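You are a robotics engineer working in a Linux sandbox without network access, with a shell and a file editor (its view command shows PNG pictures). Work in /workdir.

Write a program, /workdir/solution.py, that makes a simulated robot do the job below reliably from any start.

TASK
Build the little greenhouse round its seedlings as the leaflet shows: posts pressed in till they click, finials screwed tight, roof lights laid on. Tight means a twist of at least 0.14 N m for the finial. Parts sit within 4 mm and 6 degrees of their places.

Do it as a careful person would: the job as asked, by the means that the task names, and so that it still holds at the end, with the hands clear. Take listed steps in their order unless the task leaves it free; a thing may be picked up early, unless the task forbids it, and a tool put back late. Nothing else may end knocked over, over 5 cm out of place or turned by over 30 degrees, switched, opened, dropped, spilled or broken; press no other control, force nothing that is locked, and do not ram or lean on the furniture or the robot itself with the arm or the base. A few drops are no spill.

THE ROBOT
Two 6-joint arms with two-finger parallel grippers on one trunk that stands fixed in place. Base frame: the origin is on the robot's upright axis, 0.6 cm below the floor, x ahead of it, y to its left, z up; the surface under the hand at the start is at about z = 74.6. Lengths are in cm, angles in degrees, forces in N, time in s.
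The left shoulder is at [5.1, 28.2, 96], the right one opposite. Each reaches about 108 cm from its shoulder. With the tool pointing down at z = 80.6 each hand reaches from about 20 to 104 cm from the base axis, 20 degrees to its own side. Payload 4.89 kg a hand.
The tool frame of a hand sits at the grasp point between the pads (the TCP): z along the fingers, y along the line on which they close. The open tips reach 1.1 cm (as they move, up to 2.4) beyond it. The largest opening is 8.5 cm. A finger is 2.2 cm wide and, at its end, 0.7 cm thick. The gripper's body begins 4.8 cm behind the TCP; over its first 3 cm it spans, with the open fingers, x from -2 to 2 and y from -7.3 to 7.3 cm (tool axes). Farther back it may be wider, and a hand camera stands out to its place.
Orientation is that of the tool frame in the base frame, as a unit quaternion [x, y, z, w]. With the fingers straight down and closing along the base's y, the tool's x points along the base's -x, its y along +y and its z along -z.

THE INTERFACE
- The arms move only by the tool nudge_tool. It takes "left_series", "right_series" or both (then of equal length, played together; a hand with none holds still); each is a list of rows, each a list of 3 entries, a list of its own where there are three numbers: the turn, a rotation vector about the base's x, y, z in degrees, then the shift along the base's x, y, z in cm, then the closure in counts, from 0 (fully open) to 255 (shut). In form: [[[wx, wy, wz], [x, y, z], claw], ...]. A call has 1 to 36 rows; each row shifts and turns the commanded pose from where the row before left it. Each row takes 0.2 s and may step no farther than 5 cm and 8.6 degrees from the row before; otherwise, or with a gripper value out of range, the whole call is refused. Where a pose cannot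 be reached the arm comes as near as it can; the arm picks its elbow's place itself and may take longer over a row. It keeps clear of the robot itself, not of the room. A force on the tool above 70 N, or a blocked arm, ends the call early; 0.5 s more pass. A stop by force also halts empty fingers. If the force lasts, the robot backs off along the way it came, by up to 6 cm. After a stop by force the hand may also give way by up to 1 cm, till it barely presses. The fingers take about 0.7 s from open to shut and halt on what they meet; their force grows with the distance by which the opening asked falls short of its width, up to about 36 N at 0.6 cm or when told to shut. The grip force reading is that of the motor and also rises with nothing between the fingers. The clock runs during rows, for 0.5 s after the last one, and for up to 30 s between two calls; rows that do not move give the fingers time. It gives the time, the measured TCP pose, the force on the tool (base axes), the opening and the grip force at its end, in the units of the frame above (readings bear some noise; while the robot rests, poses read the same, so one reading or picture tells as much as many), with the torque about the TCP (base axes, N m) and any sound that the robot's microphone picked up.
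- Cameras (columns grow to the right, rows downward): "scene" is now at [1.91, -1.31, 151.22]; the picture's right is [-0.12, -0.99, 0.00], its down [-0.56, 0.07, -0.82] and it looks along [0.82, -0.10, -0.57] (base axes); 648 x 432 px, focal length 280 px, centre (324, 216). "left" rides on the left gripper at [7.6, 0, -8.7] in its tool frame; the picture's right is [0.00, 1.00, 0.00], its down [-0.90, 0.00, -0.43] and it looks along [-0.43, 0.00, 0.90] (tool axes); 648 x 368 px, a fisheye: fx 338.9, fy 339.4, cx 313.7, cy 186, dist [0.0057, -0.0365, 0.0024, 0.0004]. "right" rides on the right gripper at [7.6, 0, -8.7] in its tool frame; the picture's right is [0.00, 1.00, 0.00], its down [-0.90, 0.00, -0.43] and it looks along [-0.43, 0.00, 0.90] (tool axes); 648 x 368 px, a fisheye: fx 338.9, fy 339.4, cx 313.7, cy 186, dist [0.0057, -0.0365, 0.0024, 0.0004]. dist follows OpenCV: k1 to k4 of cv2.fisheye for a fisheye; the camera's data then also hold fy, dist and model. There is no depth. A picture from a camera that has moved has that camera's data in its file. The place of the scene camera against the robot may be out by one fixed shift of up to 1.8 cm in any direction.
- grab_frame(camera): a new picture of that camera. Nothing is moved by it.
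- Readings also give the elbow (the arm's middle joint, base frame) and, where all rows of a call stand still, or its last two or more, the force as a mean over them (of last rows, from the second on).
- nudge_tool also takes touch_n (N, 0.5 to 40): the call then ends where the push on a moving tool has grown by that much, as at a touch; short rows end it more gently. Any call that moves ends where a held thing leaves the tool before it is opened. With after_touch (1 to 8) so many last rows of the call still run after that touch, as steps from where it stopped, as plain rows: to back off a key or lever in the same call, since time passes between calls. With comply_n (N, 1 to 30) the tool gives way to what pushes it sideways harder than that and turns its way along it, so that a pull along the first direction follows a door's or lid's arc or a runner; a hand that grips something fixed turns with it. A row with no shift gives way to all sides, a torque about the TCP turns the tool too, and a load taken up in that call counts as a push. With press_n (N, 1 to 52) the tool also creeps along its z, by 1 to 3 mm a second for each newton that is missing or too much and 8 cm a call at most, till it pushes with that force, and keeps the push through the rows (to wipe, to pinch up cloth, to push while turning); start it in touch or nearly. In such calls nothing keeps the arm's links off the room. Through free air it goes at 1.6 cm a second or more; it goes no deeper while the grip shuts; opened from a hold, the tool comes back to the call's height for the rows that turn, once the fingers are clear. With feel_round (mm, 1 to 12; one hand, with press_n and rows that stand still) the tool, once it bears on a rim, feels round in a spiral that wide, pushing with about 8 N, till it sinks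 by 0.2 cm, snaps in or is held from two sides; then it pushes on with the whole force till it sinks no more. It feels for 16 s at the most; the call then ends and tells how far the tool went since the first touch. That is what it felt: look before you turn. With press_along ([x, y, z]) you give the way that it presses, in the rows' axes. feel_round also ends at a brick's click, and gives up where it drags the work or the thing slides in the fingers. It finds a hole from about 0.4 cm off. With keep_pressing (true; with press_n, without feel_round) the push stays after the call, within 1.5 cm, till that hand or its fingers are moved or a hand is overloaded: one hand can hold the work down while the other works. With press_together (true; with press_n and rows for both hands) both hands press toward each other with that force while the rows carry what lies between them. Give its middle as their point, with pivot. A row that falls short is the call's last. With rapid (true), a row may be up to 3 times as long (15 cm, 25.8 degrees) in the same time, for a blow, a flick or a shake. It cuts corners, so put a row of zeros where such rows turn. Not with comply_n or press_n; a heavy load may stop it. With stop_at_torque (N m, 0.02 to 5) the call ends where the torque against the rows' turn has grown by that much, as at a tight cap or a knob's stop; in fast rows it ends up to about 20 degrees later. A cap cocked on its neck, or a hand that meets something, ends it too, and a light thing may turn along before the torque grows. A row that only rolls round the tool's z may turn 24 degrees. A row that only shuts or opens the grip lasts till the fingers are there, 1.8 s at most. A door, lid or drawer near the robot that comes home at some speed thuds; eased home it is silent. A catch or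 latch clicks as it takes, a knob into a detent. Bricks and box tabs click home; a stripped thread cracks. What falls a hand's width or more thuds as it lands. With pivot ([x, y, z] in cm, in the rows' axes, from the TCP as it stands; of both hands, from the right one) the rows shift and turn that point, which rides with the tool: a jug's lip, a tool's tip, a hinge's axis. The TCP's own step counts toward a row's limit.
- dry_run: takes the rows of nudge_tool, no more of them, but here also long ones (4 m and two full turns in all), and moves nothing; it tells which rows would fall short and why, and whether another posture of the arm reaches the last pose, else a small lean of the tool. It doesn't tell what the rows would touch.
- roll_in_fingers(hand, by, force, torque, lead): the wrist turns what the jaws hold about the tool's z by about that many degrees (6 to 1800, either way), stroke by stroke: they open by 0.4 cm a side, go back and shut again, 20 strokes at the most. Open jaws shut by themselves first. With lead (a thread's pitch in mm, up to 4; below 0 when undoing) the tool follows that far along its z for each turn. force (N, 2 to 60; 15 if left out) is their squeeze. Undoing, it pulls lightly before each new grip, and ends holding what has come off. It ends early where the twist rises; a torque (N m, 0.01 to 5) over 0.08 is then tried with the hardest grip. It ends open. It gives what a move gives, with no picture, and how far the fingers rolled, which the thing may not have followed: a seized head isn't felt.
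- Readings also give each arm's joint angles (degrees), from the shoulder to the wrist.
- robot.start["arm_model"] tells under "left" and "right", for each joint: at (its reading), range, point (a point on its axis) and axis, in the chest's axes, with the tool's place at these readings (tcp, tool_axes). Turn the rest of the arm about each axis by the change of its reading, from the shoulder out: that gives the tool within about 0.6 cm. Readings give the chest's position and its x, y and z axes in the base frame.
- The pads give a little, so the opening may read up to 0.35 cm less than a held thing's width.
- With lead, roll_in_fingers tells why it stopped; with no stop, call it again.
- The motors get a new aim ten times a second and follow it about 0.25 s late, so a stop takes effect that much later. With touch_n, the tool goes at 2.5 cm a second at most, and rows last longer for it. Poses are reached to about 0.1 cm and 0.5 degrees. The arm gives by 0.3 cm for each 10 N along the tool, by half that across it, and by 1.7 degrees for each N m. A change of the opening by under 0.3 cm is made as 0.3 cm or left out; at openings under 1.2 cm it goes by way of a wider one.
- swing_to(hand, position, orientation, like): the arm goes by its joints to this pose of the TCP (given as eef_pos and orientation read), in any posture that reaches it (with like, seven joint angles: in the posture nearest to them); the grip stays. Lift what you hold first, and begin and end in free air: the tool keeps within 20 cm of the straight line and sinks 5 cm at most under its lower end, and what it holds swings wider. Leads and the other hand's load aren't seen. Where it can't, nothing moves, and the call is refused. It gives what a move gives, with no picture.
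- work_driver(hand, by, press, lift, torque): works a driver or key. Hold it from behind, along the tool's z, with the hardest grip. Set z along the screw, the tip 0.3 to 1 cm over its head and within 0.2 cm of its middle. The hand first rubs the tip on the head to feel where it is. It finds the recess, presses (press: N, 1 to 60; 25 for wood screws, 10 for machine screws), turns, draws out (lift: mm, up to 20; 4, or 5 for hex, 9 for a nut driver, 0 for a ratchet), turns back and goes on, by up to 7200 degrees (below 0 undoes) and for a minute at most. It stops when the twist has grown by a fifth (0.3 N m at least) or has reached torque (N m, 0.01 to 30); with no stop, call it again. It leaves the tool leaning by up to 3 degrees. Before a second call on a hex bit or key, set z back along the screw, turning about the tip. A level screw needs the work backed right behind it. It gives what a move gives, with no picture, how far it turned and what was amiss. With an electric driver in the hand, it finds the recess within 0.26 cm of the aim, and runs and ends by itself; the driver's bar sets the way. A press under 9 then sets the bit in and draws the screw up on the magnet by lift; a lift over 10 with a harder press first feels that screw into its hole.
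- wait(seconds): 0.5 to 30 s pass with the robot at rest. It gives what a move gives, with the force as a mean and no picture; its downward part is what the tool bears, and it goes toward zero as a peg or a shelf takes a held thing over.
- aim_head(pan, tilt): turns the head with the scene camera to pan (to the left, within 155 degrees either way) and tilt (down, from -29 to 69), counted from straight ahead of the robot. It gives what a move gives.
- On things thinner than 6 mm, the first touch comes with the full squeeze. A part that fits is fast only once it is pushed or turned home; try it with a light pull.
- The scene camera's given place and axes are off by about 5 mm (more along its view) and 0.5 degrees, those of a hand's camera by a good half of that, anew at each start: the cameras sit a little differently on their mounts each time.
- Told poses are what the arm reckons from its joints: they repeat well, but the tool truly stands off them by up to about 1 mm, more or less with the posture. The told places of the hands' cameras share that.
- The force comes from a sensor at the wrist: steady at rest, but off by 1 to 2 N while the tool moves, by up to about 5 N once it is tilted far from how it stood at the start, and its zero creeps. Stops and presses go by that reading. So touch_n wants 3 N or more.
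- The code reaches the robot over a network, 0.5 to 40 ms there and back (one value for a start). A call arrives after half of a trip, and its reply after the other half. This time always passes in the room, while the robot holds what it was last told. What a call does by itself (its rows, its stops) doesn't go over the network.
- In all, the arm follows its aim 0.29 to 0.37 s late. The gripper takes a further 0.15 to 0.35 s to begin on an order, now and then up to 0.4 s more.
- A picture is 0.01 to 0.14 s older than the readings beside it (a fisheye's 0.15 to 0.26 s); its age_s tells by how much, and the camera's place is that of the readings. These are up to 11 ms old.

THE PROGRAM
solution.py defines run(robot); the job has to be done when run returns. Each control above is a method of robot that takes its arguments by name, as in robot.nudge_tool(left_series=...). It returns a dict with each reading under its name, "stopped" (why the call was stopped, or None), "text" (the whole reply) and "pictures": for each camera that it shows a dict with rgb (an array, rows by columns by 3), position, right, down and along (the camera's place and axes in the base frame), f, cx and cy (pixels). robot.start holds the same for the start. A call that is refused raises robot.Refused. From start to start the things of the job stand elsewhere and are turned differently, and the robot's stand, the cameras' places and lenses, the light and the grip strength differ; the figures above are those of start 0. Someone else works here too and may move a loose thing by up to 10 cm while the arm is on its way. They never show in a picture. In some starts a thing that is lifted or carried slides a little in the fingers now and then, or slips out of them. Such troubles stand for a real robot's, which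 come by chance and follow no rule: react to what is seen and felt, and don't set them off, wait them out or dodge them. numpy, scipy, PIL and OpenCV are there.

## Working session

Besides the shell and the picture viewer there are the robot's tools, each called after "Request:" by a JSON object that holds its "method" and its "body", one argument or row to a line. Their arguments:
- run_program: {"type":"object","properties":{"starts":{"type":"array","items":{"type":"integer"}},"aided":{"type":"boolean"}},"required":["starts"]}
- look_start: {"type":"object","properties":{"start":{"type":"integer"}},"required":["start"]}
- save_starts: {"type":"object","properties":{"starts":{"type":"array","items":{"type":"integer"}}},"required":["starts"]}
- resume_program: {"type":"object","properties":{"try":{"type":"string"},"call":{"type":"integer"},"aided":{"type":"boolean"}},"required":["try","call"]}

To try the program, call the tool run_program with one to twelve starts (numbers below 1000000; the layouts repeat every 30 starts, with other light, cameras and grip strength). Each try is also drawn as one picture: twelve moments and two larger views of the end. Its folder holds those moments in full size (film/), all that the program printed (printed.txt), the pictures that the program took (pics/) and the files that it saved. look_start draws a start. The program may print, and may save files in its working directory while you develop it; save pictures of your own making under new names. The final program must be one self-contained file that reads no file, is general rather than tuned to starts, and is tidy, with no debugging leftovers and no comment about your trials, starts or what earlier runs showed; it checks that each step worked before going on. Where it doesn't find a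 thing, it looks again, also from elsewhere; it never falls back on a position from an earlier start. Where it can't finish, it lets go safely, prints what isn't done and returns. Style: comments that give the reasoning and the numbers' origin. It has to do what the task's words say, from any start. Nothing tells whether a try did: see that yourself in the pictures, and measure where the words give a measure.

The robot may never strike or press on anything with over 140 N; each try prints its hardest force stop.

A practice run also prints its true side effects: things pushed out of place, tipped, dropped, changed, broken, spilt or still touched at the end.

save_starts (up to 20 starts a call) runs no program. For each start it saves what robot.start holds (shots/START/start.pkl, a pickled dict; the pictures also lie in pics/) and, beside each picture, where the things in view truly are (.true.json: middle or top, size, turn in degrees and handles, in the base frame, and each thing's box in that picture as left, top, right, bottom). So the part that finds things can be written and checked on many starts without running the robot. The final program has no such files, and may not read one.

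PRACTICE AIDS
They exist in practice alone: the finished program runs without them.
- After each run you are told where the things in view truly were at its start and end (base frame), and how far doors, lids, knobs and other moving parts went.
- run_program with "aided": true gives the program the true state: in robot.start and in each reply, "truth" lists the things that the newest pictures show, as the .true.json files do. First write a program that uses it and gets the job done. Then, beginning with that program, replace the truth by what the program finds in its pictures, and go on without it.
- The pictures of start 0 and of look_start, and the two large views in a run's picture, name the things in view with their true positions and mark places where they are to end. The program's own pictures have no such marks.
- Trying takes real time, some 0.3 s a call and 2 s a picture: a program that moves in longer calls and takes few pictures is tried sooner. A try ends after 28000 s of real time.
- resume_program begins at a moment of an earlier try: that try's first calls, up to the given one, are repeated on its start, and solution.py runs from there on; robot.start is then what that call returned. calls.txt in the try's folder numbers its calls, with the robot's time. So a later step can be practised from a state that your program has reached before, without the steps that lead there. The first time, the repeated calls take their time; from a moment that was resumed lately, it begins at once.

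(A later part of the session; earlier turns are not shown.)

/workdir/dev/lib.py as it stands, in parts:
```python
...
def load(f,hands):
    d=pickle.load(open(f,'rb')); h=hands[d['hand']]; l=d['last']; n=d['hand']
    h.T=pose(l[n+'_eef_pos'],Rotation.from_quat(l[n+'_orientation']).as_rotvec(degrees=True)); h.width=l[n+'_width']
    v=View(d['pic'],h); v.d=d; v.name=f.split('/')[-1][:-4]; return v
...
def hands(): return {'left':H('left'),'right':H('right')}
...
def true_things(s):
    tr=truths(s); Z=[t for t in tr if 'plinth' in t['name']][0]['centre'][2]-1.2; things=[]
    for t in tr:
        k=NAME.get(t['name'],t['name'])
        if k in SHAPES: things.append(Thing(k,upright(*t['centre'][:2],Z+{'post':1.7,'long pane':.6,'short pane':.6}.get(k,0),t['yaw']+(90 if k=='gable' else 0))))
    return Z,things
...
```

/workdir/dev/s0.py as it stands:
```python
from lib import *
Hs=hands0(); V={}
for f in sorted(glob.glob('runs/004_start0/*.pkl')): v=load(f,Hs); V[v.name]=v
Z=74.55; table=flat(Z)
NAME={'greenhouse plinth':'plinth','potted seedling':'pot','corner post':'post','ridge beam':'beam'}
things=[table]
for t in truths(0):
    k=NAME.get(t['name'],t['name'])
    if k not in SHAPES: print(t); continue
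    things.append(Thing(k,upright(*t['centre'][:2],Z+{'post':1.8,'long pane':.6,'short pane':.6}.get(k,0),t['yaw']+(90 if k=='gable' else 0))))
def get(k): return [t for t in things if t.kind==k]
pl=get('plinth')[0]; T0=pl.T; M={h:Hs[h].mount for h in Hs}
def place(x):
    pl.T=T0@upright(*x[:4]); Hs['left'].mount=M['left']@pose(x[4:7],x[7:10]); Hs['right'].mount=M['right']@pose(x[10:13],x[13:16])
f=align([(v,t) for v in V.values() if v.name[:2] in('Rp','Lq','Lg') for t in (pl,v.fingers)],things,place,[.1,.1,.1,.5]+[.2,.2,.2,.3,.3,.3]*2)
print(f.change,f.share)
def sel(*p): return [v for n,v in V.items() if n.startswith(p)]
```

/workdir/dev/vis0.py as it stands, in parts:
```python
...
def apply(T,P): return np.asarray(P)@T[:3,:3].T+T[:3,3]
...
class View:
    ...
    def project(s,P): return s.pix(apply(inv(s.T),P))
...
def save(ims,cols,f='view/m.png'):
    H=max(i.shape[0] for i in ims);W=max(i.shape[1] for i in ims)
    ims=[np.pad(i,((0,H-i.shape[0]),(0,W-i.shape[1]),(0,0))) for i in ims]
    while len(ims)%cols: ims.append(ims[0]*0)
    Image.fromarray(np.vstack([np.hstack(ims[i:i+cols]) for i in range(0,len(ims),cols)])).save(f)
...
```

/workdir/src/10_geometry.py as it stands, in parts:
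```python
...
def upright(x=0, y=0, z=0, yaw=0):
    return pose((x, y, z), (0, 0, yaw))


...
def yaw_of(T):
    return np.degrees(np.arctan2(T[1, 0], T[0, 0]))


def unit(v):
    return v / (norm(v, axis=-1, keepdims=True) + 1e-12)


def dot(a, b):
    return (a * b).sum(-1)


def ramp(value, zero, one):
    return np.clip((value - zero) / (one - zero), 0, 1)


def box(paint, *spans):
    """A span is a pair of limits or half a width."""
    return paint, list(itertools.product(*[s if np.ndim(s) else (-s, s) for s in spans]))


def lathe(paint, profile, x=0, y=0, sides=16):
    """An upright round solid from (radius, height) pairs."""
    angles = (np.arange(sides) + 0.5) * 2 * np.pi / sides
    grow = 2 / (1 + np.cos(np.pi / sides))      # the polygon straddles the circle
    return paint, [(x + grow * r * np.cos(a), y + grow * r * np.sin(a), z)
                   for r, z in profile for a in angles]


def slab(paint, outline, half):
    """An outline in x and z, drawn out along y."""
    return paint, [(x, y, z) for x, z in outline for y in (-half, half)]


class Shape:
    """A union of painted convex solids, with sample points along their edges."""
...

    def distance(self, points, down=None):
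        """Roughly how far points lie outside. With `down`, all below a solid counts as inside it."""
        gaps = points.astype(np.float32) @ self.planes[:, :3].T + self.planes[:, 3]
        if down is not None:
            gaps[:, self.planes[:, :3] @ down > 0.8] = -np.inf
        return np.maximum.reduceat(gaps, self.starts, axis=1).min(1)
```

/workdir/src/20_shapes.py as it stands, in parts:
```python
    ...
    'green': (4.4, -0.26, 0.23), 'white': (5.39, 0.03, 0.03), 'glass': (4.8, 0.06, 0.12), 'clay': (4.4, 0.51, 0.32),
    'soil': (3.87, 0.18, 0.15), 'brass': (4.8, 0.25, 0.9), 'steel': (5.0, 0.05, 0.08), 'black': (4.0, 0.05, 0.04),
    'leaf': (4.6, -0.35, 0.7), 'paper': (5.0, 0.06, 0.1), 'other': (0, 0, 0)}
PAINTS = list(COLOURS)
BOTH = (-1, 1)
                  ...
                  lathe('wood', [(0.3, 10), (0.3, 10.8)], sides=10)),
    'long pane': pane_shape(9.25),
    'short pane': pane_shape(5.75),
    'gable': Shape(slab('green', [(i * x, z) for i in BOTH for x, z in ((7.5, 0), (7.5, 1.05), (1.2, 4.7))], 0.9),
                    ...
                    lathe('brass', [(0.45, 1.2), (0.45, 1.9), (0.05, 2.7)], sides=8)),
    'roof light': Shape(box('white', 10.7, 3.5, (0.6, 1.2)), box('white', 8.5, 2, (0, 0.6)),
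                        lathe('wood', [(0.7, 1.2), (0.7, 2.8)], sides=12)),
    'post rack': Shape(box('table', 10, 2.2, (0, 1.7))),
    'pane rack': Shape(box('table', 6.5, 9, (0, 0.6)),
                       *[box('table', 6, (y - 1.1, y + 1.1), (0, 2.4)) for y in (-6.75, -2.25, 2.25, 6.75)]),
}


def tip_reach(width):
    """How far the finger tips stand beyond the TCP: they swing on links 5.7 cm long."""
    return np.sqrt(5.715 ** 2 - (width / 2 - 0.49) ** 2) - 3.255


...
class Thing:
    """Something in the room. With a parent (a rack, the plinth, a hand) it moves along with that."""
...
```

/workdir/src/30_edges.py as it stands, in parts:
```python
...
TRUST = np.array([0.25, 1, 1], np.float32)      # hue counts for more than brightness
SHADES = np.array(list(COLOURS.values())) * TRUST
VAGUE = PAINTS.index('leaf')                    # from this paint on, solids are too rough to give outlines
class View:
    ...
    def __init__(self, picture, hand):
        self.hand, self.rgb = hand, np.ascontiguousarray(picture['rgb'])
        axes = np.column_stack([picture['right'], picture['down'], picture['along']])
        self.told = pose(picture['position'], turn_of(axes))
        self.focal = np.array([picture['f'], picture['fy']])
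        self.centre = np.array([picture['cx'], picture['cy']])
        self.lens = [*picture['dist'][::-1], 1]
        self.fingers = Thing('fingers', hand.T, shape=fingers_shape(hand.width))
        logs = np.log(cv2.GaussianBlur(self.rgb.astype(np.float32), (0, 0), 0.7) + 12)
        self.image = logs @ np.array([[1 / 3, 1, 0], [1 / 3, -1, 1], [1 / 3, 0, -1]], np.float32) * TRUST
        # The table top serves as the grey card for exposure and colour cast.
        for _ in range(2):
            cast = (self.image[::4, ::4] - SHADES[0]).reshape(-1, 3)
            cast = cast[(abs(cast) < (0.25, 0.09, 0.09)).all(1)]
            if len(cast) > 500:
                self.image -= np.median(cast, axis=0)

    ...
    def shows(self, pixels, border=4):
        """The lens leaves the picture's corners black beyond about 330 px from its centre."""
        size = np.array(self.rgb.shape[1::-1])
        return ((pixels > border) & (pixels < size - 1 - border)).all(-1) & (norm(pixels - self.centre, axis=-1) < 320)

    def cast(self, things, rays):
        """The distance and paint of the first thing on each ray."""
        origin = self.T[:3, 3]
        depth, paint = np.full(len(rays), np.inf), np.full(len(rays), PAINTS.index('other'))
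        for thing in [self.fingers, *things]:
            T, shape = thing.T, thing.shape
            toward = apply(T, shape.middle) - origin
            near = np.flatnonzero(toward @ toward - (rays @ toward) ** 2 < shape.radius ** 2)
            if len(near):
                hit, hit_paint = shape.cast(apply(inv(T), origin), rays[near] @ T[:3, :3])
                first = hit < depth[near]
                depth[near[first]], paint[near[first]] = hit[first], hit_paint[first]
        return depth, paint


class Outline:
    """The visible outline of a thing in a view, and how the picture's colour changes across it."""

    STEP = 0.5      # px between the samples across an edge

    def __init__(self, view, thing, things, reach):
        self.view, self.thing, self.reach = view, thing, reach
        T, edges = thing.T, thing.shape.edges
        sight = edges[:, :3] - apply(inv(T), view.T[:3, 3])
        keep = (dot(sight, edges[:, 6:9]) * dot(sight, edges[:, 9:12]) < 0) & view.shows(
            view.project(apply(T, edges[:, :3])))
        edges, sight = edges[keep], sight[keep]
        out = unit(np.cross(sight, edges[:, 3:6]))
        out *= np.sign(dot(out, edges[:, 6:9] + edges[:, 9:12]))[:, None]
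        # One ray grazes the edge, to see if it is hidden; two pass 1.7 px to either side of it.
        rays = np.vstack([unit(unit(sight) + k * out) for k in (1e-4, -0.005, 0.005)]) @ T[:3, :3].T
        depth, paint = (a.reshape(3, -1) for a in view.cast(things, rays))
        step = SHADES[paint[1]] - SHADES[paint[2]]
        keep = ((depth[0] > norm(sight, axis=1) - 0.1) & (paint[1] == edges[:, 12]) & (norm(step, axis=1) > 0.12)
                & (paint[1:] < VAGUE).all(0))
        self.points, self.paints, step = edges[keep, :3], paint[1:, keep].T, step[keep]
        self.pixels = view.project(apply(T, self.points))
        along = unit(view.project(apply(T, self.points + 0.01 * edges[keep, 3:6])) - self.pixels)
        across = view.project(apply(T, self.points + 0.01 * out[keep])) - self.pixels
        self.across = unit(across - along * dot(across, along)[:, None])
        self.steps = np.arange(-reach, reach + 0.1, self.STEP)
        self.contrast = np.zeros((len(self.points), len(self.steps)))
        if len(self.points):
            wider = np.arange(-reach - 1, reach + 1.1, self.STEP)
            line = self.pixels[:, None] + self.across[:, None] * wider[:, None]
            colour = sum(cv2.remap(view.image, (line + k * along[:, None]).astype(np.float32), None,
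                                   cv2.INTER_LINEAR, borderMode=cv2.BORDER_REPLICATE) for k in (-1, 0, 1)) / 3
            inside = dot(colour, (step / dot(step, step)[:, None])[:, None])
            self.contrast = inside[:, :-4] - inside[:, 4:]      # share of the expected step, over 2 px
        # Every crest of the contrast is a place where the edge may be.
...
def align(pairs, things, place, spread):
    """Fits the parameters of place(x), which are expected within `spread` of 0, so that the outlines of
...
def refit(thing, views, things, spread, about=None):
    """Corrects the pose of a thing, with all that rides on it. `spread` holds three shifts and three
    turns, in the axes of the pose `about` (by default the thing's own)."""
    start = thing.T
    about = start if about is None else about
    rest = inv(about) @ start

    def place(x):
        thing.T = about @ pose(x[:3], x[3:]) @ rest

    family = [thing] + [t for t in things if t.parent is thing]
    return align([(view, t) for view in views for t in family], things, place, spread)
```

View /workdir/view/m.png

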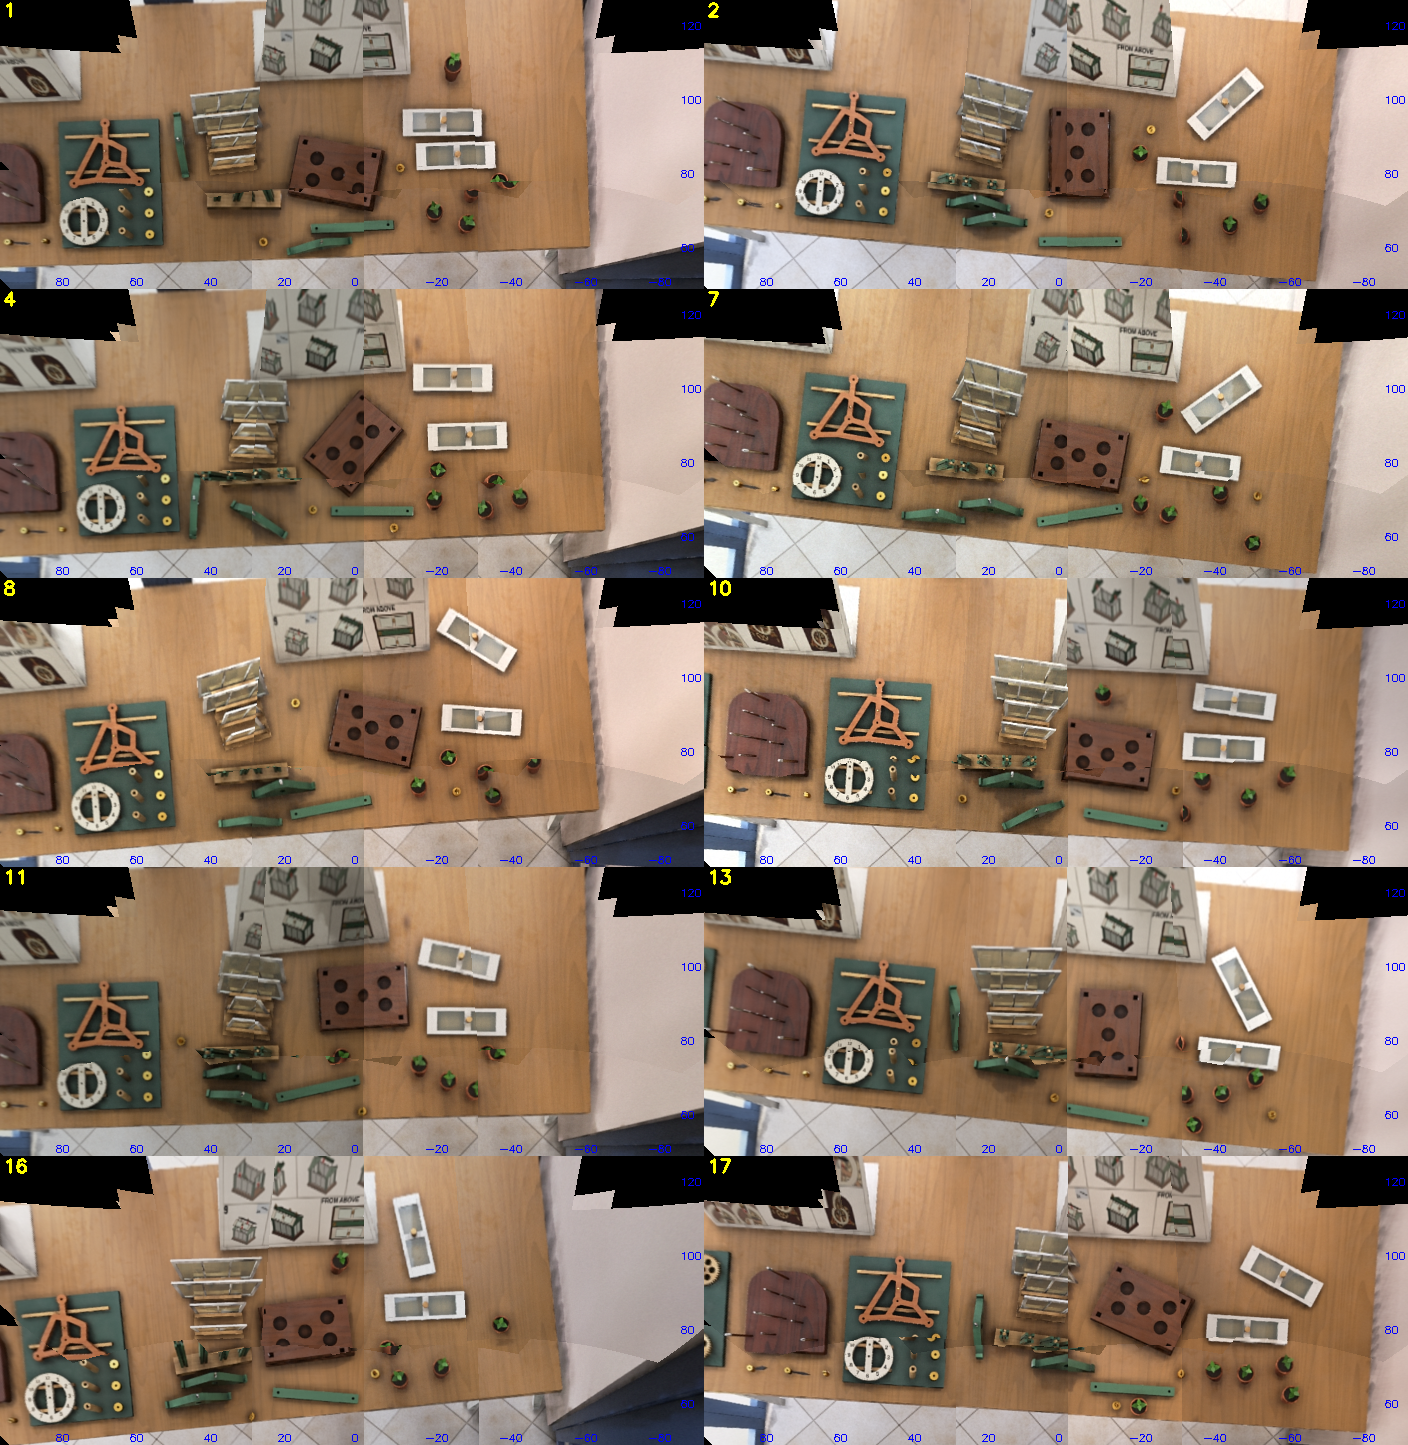

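```bash
cd /workdir
cat > dev/t6.py <<'E'
from s0 import *
import vis0
things.append(Thing('finial',upright(69,-23.8,Z)))
ims=[]
for k,n,s in (('finial','Rf0',5),('finial','Rf1',5),('beam','Rb0',4),('gable','Lg0',4)):
    v=V[n]; t=get(k)[-1]; c=v.project(apply(t.T,[0,0,1] if k=='finial' else [7.5,0,1])); M=np.array([[s,0,165-c[0]*s],[0,s,130-c[1]*s]])
    w=lambda a: cv2.warpAffine(a,M,(330,260),flags=cv2.INTER_LINEAR)
    g=lambda a,lo,hi: np.repeat((255*ramp(w(a),lo,hi)).astype(np.uint8)[...,None],3,2)
    ims+=[w(v.rgb),g(v.image[...,0].copy(),.8,1.4),g(v.image[...,1].copy(),-.4,.6),g(v.image[...,2].copy(),0,1.2)]
save(ims,4)
E
python dev/t6.py
```

```text
[ 0.014  0.074  0.07   0.2    0.075  0.12  -0.121  0.454 -0.384  0.149  0.018  0.013  0.04   0.063 -0.055  0.014] 0.654917319408181
```

View /workdir/view/m.png

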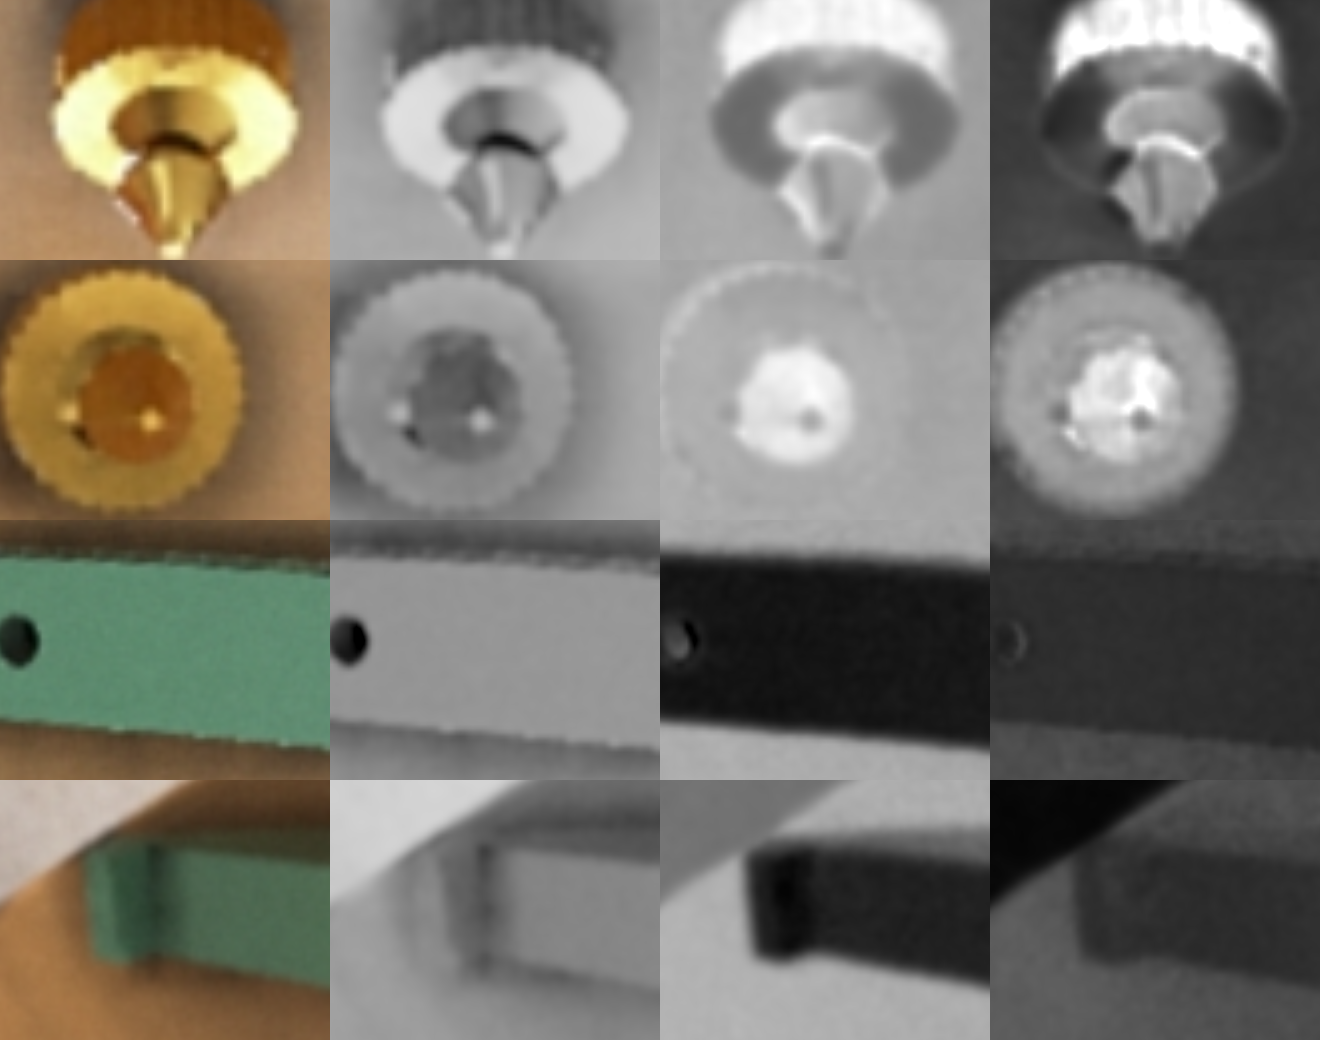

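```bash
cd /workdir && python - <<'E'
s=open('src/20_shapes.py').read()
s=s.replace("'brass': (4.8, 0.25, 0.9)","'brass': (5.0, 0.05, 0.65)")
s=s.replace("""                        lathe('wood', [(0.7, 1.2), (0.7, 2.8)], sides=12)),
""","""                        *[box('glass', (0.82 * i, 8.12 * i), 2.6, (1.2, 1.205)) for i in BOTH],
                        lathe('wood', [(0.72, 1.2), (0.72, 2.8)], sides=12)),
""")
s=s.replace("""for y in (-6.75, -2.25, 2.25, 6.75)]),
""","""for y in (-6.75, -2.25, 2.25, 6.75)]),
    # From the middle of its foot; only the lowest strip is looked for.
    'leaflet': Shape(slab('paper', [(0, 0), (1.6, 0), (1.6, 4)], 20.5),
                     slab('other', [(1.6, 0), (1.6, 4), (11, 30), (22, 0)], 21)),
    # From the front right corner. A wall stands at that end; another kit lies toward the far one.
    'table': Shape(box('table', (0, 68), (0, 180), (-3, 0)), box('other', (-40, 90), (-20, -2), (-50, 150)),
                   box('other', (3, 68), (117, 180), (0, 6))),
""")
s+='''
def cast(things, origin, rays):
    """The distance and paint of the first thing on each ray."""
    depth, paint = np.full(len(rays), np.inf), np.full(len(rays), PAINTS.index('other'))
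    for thing in things:
        T, shape = thing.T, thing.shape
        toward = apply(T, shape.middle) - origin
        near = np.flatnonzero(toward @ toward - (rays @ toward) ** 2 < shape.radius ** 2)
        if len(near):
            hit, hit_paint = shape.cast(apply(inv(T), origin), rays[near] @ T[:3, :3])
            first = hit < depth[near]
            depth[near[first]], paint[near[first]] = hit[first], hit_paint[first]
    return depth, paint


def gaps(things, points, most=3.0):
    """How far each point is from the things, and from the space beneath them."""
    result = np.full(len(points), most)
    for thing in things:
        T, shape = thing.T, thing.shape
        near = np.flatnonzero(norm((points - apply(T, shape.middle))[:, :2], axis=1) < shape.radius + most)
        if len(near):
            result[near] = np.minimum(result[near], shape.distance(apply(inv(T), points[near]), -T[2, :3]))
    return result


def family(thing, things):
    return [thing] + [t for t in things if t.parent is thing]

'''
open('src/20_shapes.py','w').write(s)
s=open('src/10_geometry.py').read()
a=s.index("    def distance")
s=s[:a]+'''    def distance(self, points, down):
        """Roughly how far points lie outside; all that is below a solid counts as inside it."""
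        heights = points.astype(np.float32) @ self.planes[:, :3].T + self.planes[:, 3]
        heights[:, self.planes[:, :3] @ down > 0.8] = -np.inf
        return np.maximum.reduceat(heights, self.starts, axis=1).min(1)

'''
open('src/10_geometry.py','w').write(s)
s=open('src/30_edges.py').read()
a=s.index("    def cast(self, things"); b=s.index("class Outline")
s=s[:a].rstrip()+"\n\n\n"+s[b:]
a=s.index("        sight = edges"); b=s.index("        self.points, self.paints")
s=s[:a]+'''        sight = edges[:, :3] - apply(inv(T), view.T[:3, 3])
        normals = edges[:, 6:12].reshape(-1, 2, 3)
        facing = -dot(unit(sight)[:, None], normals)
        low, high, sharp = facing.min(1), facing.max(1), dot(normals[:, 0], normals[:, 1]) < 0.7
        # A face seen at a glancing angle mirrors the table, so there the outline is the edge before it.
        glancing = sharp & (low >= 0) & (low < 0.25) & (high > 0.5)
        keep = (glancing | (low < 0) & (high > 0.12 * sharp)) & view.shows(view.project(apply(T, edges[:, :3])))
        away = normals[np.arange(len(edges)), facing.argmin(1)]
        edges, sight, glancing = edges[keep], sight[keep], glancing[keep]
        out = unit(np.cross(sight, edges[:, 3:6]))
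        out *= np.sign(dot(out, away[keep]))[:, None]
        # One ray grazes the edge, to see if it is hidden; two pass 1.7 px to either side of it.
        rays = np.vstack([unit(unit(sight) + k * out) for k in (1e-4, -0.005, 0.005)]) @ T[:3, :3].T
        depth, paint = (a.reshape(3, -1) for a in cast([view.fingers, *things], view.T[:3, 3], rays))
        paint[2, glancing & (paint[2] == paint[1])] = 0
        step = SHADES[paint[1]] - SHADES[paint[2]]
        keep = ((depth[0] > norm(sight, axis=1) - np.where(paint[0] == 0, 0.6, 0.1)) & (paint[1] == edges[:, 12])
                & (norm(step, axis=1) > 0.12) & (paint[1:] < VAGUE).all(0))
'''+s[b:]
s=s.replace("""    family = [thing] + [t for t in things if t.parent is thing]
    return align([(view, t) for view in views for t in family], things, place, spread)""","""    return align([(view, t) for view in views for t in family(thing, things)], things, place, spread)""")
s=s.replace("""            cast = (self.image[::4, ::4] - SHADES[0]).reshape(-1, 3)
            cast = cast[(abs(cast) < (0.25, 0.09, 0.09)).all(1)]
            if len(cast) > 500:
                self.image -= np.median(cast, axis=0)""","""            tint = (self.image[::4, ::4] - SHADES[0]).reshape(-1, 3)
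            tint = tint[(abs(tint) < (0.25, 0.09, 0.09)).all(1)]
            if len(tint) > 500:
                self.image -= np.median(tint, axis=0)""")
open('src/30_edges.py','w').write(s)
E
cat > src/40_search.py <<'E'

# ---------------------------------------------------------------- finding things by their colour

CELL = 0.4
TELLING_PAINT = {'table': 'table', 'leaflet': 'paper', 'plinth': 'red', 'pot': 'leaf', 'finial': 'brass',
                 'post rack': 'green', 'post': 'green', 'gable': 'green', 'beam': 'green',
                 'pane rack': 'white', 'long pane': 'white', 'short pane': 'white', 'roof light': 'white'}


def likeness(view, paint):
    """For each pixel: how much it looks like the paint, and whether the fingers leave it free."""
    light, red, yellow = np.moveaxis(view.image / TRUST, -1, 0)
    pale = ramp(abs(red), 0.17, 0.11) * ramp(yellow, 0.22, 0.14)
    like = {'table': ramp(red, 0.1, 0.16) * ramp(yellow - red, -0.07, -0.02) * ramp(yellow - red, 0.26, 0.2),
            'red': ramp(red - yellow, 0.02, 0.08) * ramp(red, 0.15, 0.22) * ramp(light, 3.8, 4.1),
            'green': ramp(red, 0.05, -0.1) * ramp(yellow, 0.5, 0.4) * ramp(yellow, 0.08, 0.14),
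            'leaf': ramp(red, 0, -0.15) * ramp(yellow, 0.36, 0.46),
            'brass': ramp(yellow - red, 0.18, 0.3) * ramp(red, -0.05, 0.03),
            'white': pale * ramp(light, 4.85, 5.15),
            'paper': pale * ramp(light, 4.2, 4.5)}[paint]
    free = np.ones(like.shape, np.float32)
    points = view.fingers.shape.edges[:, :3]
    for side in BOTH:
        pixels = view.project(apply(view.fingers.T, points[side * points[:, 1] > 0]))
        cv2.fillConvexPoly(free, cv2.convexHull(pixels.astype(np.int32)), 0)
    return np.dstack([like * free, free]).astype(np.float32)


def layers(views, paint, xs, ys, heights):
    """For each height, a map of how much the views agree that this paint is there."""
    likes, result = [likeness(view, paint) for view in views], {}
    for z in heights:
        points = np.stack(np.meshgrid(xs, ys, z, indexing='ij'), -1)[:, :, 0]
        total = np.zeros((len(xs), len(ys), 2))
        for view, like in zip(views, likes):
            pixels = view.project(points)
            weight = view.shows(pixels) * (40 / norm(points - view.T[:3, 3], axis=-1)) ** 4
            total += cv2.remap(like, pixels.astype(np.float32), None, cv2.INTER_LINEAR) * weight[..., None]
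        result[z] = (total[..., 0] / (total[..., 1] + 1e-3)).astype(np.float32)
    return result


def pattern(things, paint, size):
    """Points just inside and just outside a paint, as things at the origin show it from above."""
    axis = np.arange(-size, size, CELL)
    eye = np.array([0, 0, 2000.0])
    rays = unit(np.stack(np.meshgrid(axis, axis, 0, indexing='ij'), -1).reshape(-1, 3) - eye)
    depth, seen = (a.reshape(len(axis), -1) for a in cast(things, eye, rays))
    inside = seen == PAINTS.index(paint)
    distance, nearest = ndimage.distance_transform_edt(~inside, CELL, return_indices=True)
    points = eye + rays.reshape(len(axis), -1, 3) * depth[tuple(nearest)][..., None]
    unknown = np.isfinite(depth) & (seen == PAINTS.index('other'))
    random = np.random.default_rng(0)
    return [random.permutation(points[mask])[:90] for mask in (
        inside & (ndimage.distance_transform_edt(inside | unknown, CELL) < 1.3),
        (distance > 0.7) & (distance < 1.3) & ~unknown)]


def candidates(views, things, centre, span, yaws):
    """Where within `span` of `centre` the first of the things, with the others on it, may stand,
    the best first: (score from 0 to 1, pose). It must stand at the origin, as it would on the table."""
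    paint, rest = TELLING_PAINT[things[0].kind], things[0].T
    size = max(norm(apply(t.T, t.shape.corners)[:, :2], axis=1).max() for t in things) + 2
    sets = pattern(things, paint, size)
    points = np.vstack(sets)
    weights = np.concatenate([np.full(len(s), sign / len(s), np.float32) for s, sign in zip(sets, (1, -1))])
    heights = centre[2] + np.round(points[:, 2] * 2) / 2
    cells = [np.rint(apply(upright(yaw=yaw), points)[:, :2] / CELL).astype(int) for yaw in yaws]
    low, high = np.min(cells, (0, 1)), np.max(cells, (0, 1))
    half = np.ceil(np.array(span) / CELL).astype(int)
    xs, ys = (centre[k] + CELL * np.arange(low[k] - half[k], high[k] + half[k] + 1) for k in (0, 1))
    maps = layers(views, paint, xs, ys, set(heights))
    scores = np.zeros((len(yaws), *(2 * half + 1)), np.float32)
    for score, offsets in zip(scores, cells):
        for (i, j), z, weight in zip(offsets - low, heights, weights):
            score += weight * maps[z][i:i + score.shape[0], j:j + score.shape[1]]
    best = scores.max(0)
    peaks = np.argwhere((best == ndimage.maximum_filter(best, 7)) & (best > 0.12))
    return [(best[i, j], upright(*(centre[:2] + CELL * ([i, j] - half)), centre[2], yaws[scores[:, i, j].argmax()]) @ rest)
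            for i, j in sorted(peaks, key=lambda p: -best[tuple(p)])[:30]]

E
cat > dev/t7.py <<'E'
from lib import *
def rack(kind):
    r=Thing(kind)
    if kind=='post rack': return [r]+[Thing('post',upright(x,0,1.7),r) for x in (-7.5,-2.5,2.5,7.5)]
    return [r]+[Thing(k,upright(0,y,.6),r) for k,y in (('short pane',-6.75),('short pane',-2.25),('long pane',2.25),('long pane',6.75))]
for s in (1,2,4,7,8,10,11,13,16,17):
    Hs=hands(); V=[load(f,Hs) for f in sorted(glob.glob(f'runs/007_start{s}/S*.pkl'))]
    Z,tt=true_things(s); t0=time.time()
    c=candidates([V[0],V[3]],[Thing('table')],np.array([60,-68,74.6]),(20,28),np.arange(-14,15))
    tb=c[0][1]; print('==',s,'table',[round(float(a[0]),2) for a in c[:2]],tb[:2,3],yaw_of(tb).round(1),round(time.time()-t0,1))
    mid=apply(tb,[32,60,0]); mid[2]=Z
    for k,n,yaws in (('leaflet',1,yaw_of(tb)+np.arange(-20,21,2)),('plinth',1,np.arange(0,180,3)),('post rack',1,np.arange(0,180,3)),('pane rack',1,np.arange(0,360,3)),('beam',1,np.arange(0,180,3)),('gable',2,np.arange(0,180,3)),('roof light',2,np.arange(0,180,3)),('pot',5,[0]),('finial',2,[0])):
        t0=time.time(); c=candidates(V,rack(k) if 'rack' in k else [Thing(k)],mid,(40,62),yaws)
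        def err(T):
            d=[norm(t.T[:2,3]-T[:2,3]) for t in tt if t.kind=={'post rack':'post','pane rack':'long pane'}.get(k,k)]
            return '%.1f'%min(d) if d else '(%.0f,%.0f|%.0f)'%(*(inv(tb)@T)[:2,3],yaw_of(inv(tb)@T))
        print(' ',k,' '.join('%.2f:%s'%(a,err(T)) for a,T in c[:n+2]),end=';')
    print()
E
time python dev/t7.py
```

```text
== 1 table [0.56, 0.52] [ 61.2 -64.4] 2.0 0.4
  leaflet 0.82:(47,68|0) 0.76:(68,26|0) 0.67:(69,21|0);  plinth 0.79:0.3 0.36:4.6 0.36:6.3;  post rack 0.54:35.3 0.52:39.0 0.51:30.8;  pane rack 0.79:2.8 0.64:3.2 0.55:5.7;  beam 0.92:0.8 0.62:12.2 0.60:8.2;  gable 0.88:0.7 0.75:0.8 0.66:12.4 0.65:8.0;  roof light 0.84:0.4 0.80:0.4 0.45:2.6 0.43:8.8;  pot 0.52:0.5 0.51:0.5 0.50:0.7 0.45:1.0 0.42:0.8;  finial 0.98:(8,118|-2) 0.96:(13,119|-2) 0.91:(5,88|-2) 0.90:(18,119|-2);
== 2 table [0.53, 0.5] [ 52.4 -68. ] -5.0 0.4
  leaflet 0.85:(46,61|-4) 0.82:(47,63|-4) 0.78:(46,58|-4);  plinth 0.71:0.3 0.37:4.6 0.36:4.7;  post rack 0.59:45.6 0.57:38.1 0.56:41.3;  pane rack 0.58:2.8 0.47:4.7 0.43:3.9;  beam 0.95:0.3 0.65:21.0 0.61:23.3;  gable 0.79:21.6 0.78:25.9 0.72:1.0 0.67:0.7;  roof light 0.84:0.4 0.82:0.5 0.40:9.1 0.35:9.0;  pot 0.57:0.9 0.52:1.0 0.50:0.9 0.50:1.1 0.45:0.8;  finial 0.96:(19,116|5) 0.96:(8,116|5) 0.96:(13,116|5) 0.83:(36,46|5);
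== 4 table [0.51, 0.48] [ 62.  -67.2] 2.0 0.4
  leaflet 0.77:(69,25|0) 0.76:(69,32|0) 0.76:(69,29|2);  plinth 0.76:0.3 0.36:4.9 0.36:5.3;  post rack 0.56:35.8 0.55:43.8 0.54:39.2;  pane rack 0.65:2.7 0.51:4.1 0.49:7.1;  beam 0.98:0.2 0.66:28.1 0.63:30.0;  gable 0.77:0.3 0.75:0.4 0.66:33.5 0.66:27.9;  roof light 0.87:0.2 0.86:0.3 0.44:9.0 0.38:9.1;  pot 0.52:0.5 0.50:0.7 0.50:0.8 0.47:1.1 0.43:0.5;  finial 0.98:(7,117|-2) 0.96:(13,117|-2) 0.94:(3,56|-2) 0.89:(18,117|-2);
== 7 table [0.52, 0.49] [ 51.2 -71.2] -6.0 0.4
  leaflet 0.77:(47,66|-0) 0.76:(47,64|-0) 0.68:(47,58|-0);  plinth 0.72:0.3 0.38:3.0 0.35:5.9;  post rack 0.43:18.3 0.42:2.0 0.41:44.9;  pane rack 0.60:2.7 0.47:5.0 0.46:4.5;  beam 0.91:0.7 0.72:5.5 0.71:36.9;  gable 0.77:0.8 0.74:0.8 0.66:21.1 0.64:26.6;  roof light 0.81:0.7 0.79:0.5 0.38:8.2 0.35:9.8;  pot 0.57:0.6 0.54:0.8 0.46:0.7 0.43:0.8 0.39:0.9;  finial 0.96:(19,19|6) 0.92:(8,120|6) 0.92:(19,120|6) 0.90:(14,120|6);
== 8 table [0.47, 0.45] [ 64.  -64.4] 4.0 0.4
  leaflet 0.78:(46,62|-0) 0.68:(69,23|-0) 0.66:(46,70|-0);  plinth 0.77:0.3 0.35:4.8 0.35:5.8;  post rack 0.46:7.9 0.45:16.8 0.45:15.4;  pane rack 0.65:2.6 0.59:4.0 0.49:1.9;  beam 0.92:0.7 0.69:23.2 0.68:6.7;  gable 0.89:0.9 0.71:0.8 0.66:12.3 0.63:16.1;  roof light 0.78:0.4 0.60:0.6 0.39:8.9 0.31:9.1;  pot 0.49:0.9 0.44:0.3 0.44:0.4 0.43:0.7 0.40:1.3;  finial 0.97:(7,115|-4) 0.97:(13,115|-4) 0.93:(19,115|-4) 0.87:(35,77|-4);
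== 10 table [0.49, 0.46] [ 54.4 -77.6] -3.0 0.4
  leaflet 0.79:(-5,0|-2) 0.76:(44,59|-0) 0.69:(45,65|-0);  plinth 0.72:0.3 0.35:5.3 0.35:6.0;  post rack 0.47:7.2 0.43:2.5 0.40:13.4;  pane rack 0.52:3.0 0.43:4.8 0.40:1.9;  beam 0.86:0.5 0.66:22.9 0.63:25.2;  gable 0.83:0.7 0.67:28.2 0.63:23.8 0.54:0.9;  roof light 0.89:0.4 0.85:0.3 0.41:8.8 0.36:9.0;  pot 0.54:0.8 0.50:0.5 0.50:0.7 0.45:0.3 0.37:0.9;  finial 0.94:(13,117|3) 0.94:(8,117|3) 0.90:(19,117|3) 0.85:(8,103|3);
== 11 table [0.5, 0.5] [ 62.  -63.2] 2.0 0.4
  leaflet 0.79:(68,28|0) 0.71:(68,36|0) 0.66:(46,72|4);  plinth 0.72:0.3 0.35:5.6 0.34:5.4;  post rack 0.46:7.3 0.45:10.6 0.45:8.7;  pane rack 0.64:2.8 0.48:4.2 0.44:1.9;  beam 0.92:0.4 0.71:7.4 0.66:19.4;  gable 0.84:0.7 0.70:0.8 0.64:19.5 0.61:25.2;  roof light 0.86:0.8 0.71:0.4 0.43:8.4 0.36:10.0;  pot 0.55:0.8 0.54:0.9 0.47:1.2 0.42:0.7 0.40:0.7;  finial 0.92:(13,118|-2) 0.92:(8,118|-2) 0.88:(23,109|-2) 0.87:(19,118|-2);
== 13 table [0.57, 0.51] [ 50.  -77.6] -6.0 0.4
  leaflet 0.85:(47,64|2) 0.73:(47,58|2) 0.70:(69,26|-0);  plinth 0.74:0.4 0.37:4.5 0.35:5.1;  post rack 0.47:7.8 0.44:2.6 0.42:36.6;  pane rack 0.67:2.5 0.52:6.9 0.44:2.2;  beam 0.93:0.2 0.60:27.2 0.58:47.1;  gable 0.80:33.0 0.78:28.3 0.67:0.6 0.63:0.8;  roof light 0.88:0.4 0.85:0.6 0.42:9.8 0.41:3.5;  pot 0.56:0.8 0.55:0.9 0.51:1.2 0.48:0.9 0.48:0.8;  finial 0.94:(7,80|6) 0.90:(9,21|6) 0.89:(19,118|6) 0.88:(7,118|6);
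== 16 table [0.5, 0.41] [ 64.8 -56.4] 6.0 0.4
  leaflet 0.82:(45,67|-4) 0.76:(68,24|0) 0.76:(45,63|-4);  plinth 0.76:0.3 0.36:5.8 0.35:5.4;  post rack 0.57:7.7 0.54:2.4 0.49:35.3;  pane rack 0.57:2.9 0.52:3.7 0.46:2.3;  beam 0.94:0.2 0.71:29.1 0.68:31.9;  gable 0.87:0.3 0.81:0.3 0.78:24.9 0.76:30.1;  roof light 0.88:0.5 0.76:0.3 0.43:8.8 0.38:9.6;  pot 0.56:0.8 0.49:1.0 0.49:1.2 0.46:1.0 0.42:1.1;  finial 0.94:(2,84|-6) 0.92:(14,119|-6) 0.91:(19,119|-6) 0.91:(8,119|-6);
== 17 table [0.47, 0.46] [ 52.4 -82.4] -4.0 0.4
  leaflet 0.72:(-4,7|-2) 0.72:(69,26|0) 0.71:(-4,4|-2);  plinth 0.76:0.3 0.36:5.6 0.36:5.0;  post rack 0.53:38.4 0.52:33.9 0.45:43.1;  pane rack 0.61:2.2 0.53:3.9 0.47:4.1;  beam 0.92:0.4 0.65:16.8 0.62:19.1;  gable 0.76:17.6 0.76:22.3 0.74:0.3 0.65:0.1;  roof light 0.90:0.4 0.87:0.1 0.42:8.5 0.41:8.6;  pot 0.55:0.8 0.55:0.7 0.53:0.9 0.50:0.9 0.50:1.1;  finial 0.95:(13,50|4) 0.91:(14,117|4) 0.90:(8,117|4) 0.89:(3,66|4);
real	0m40.089s
user	0m41.894s
sys	0m1.016s
```

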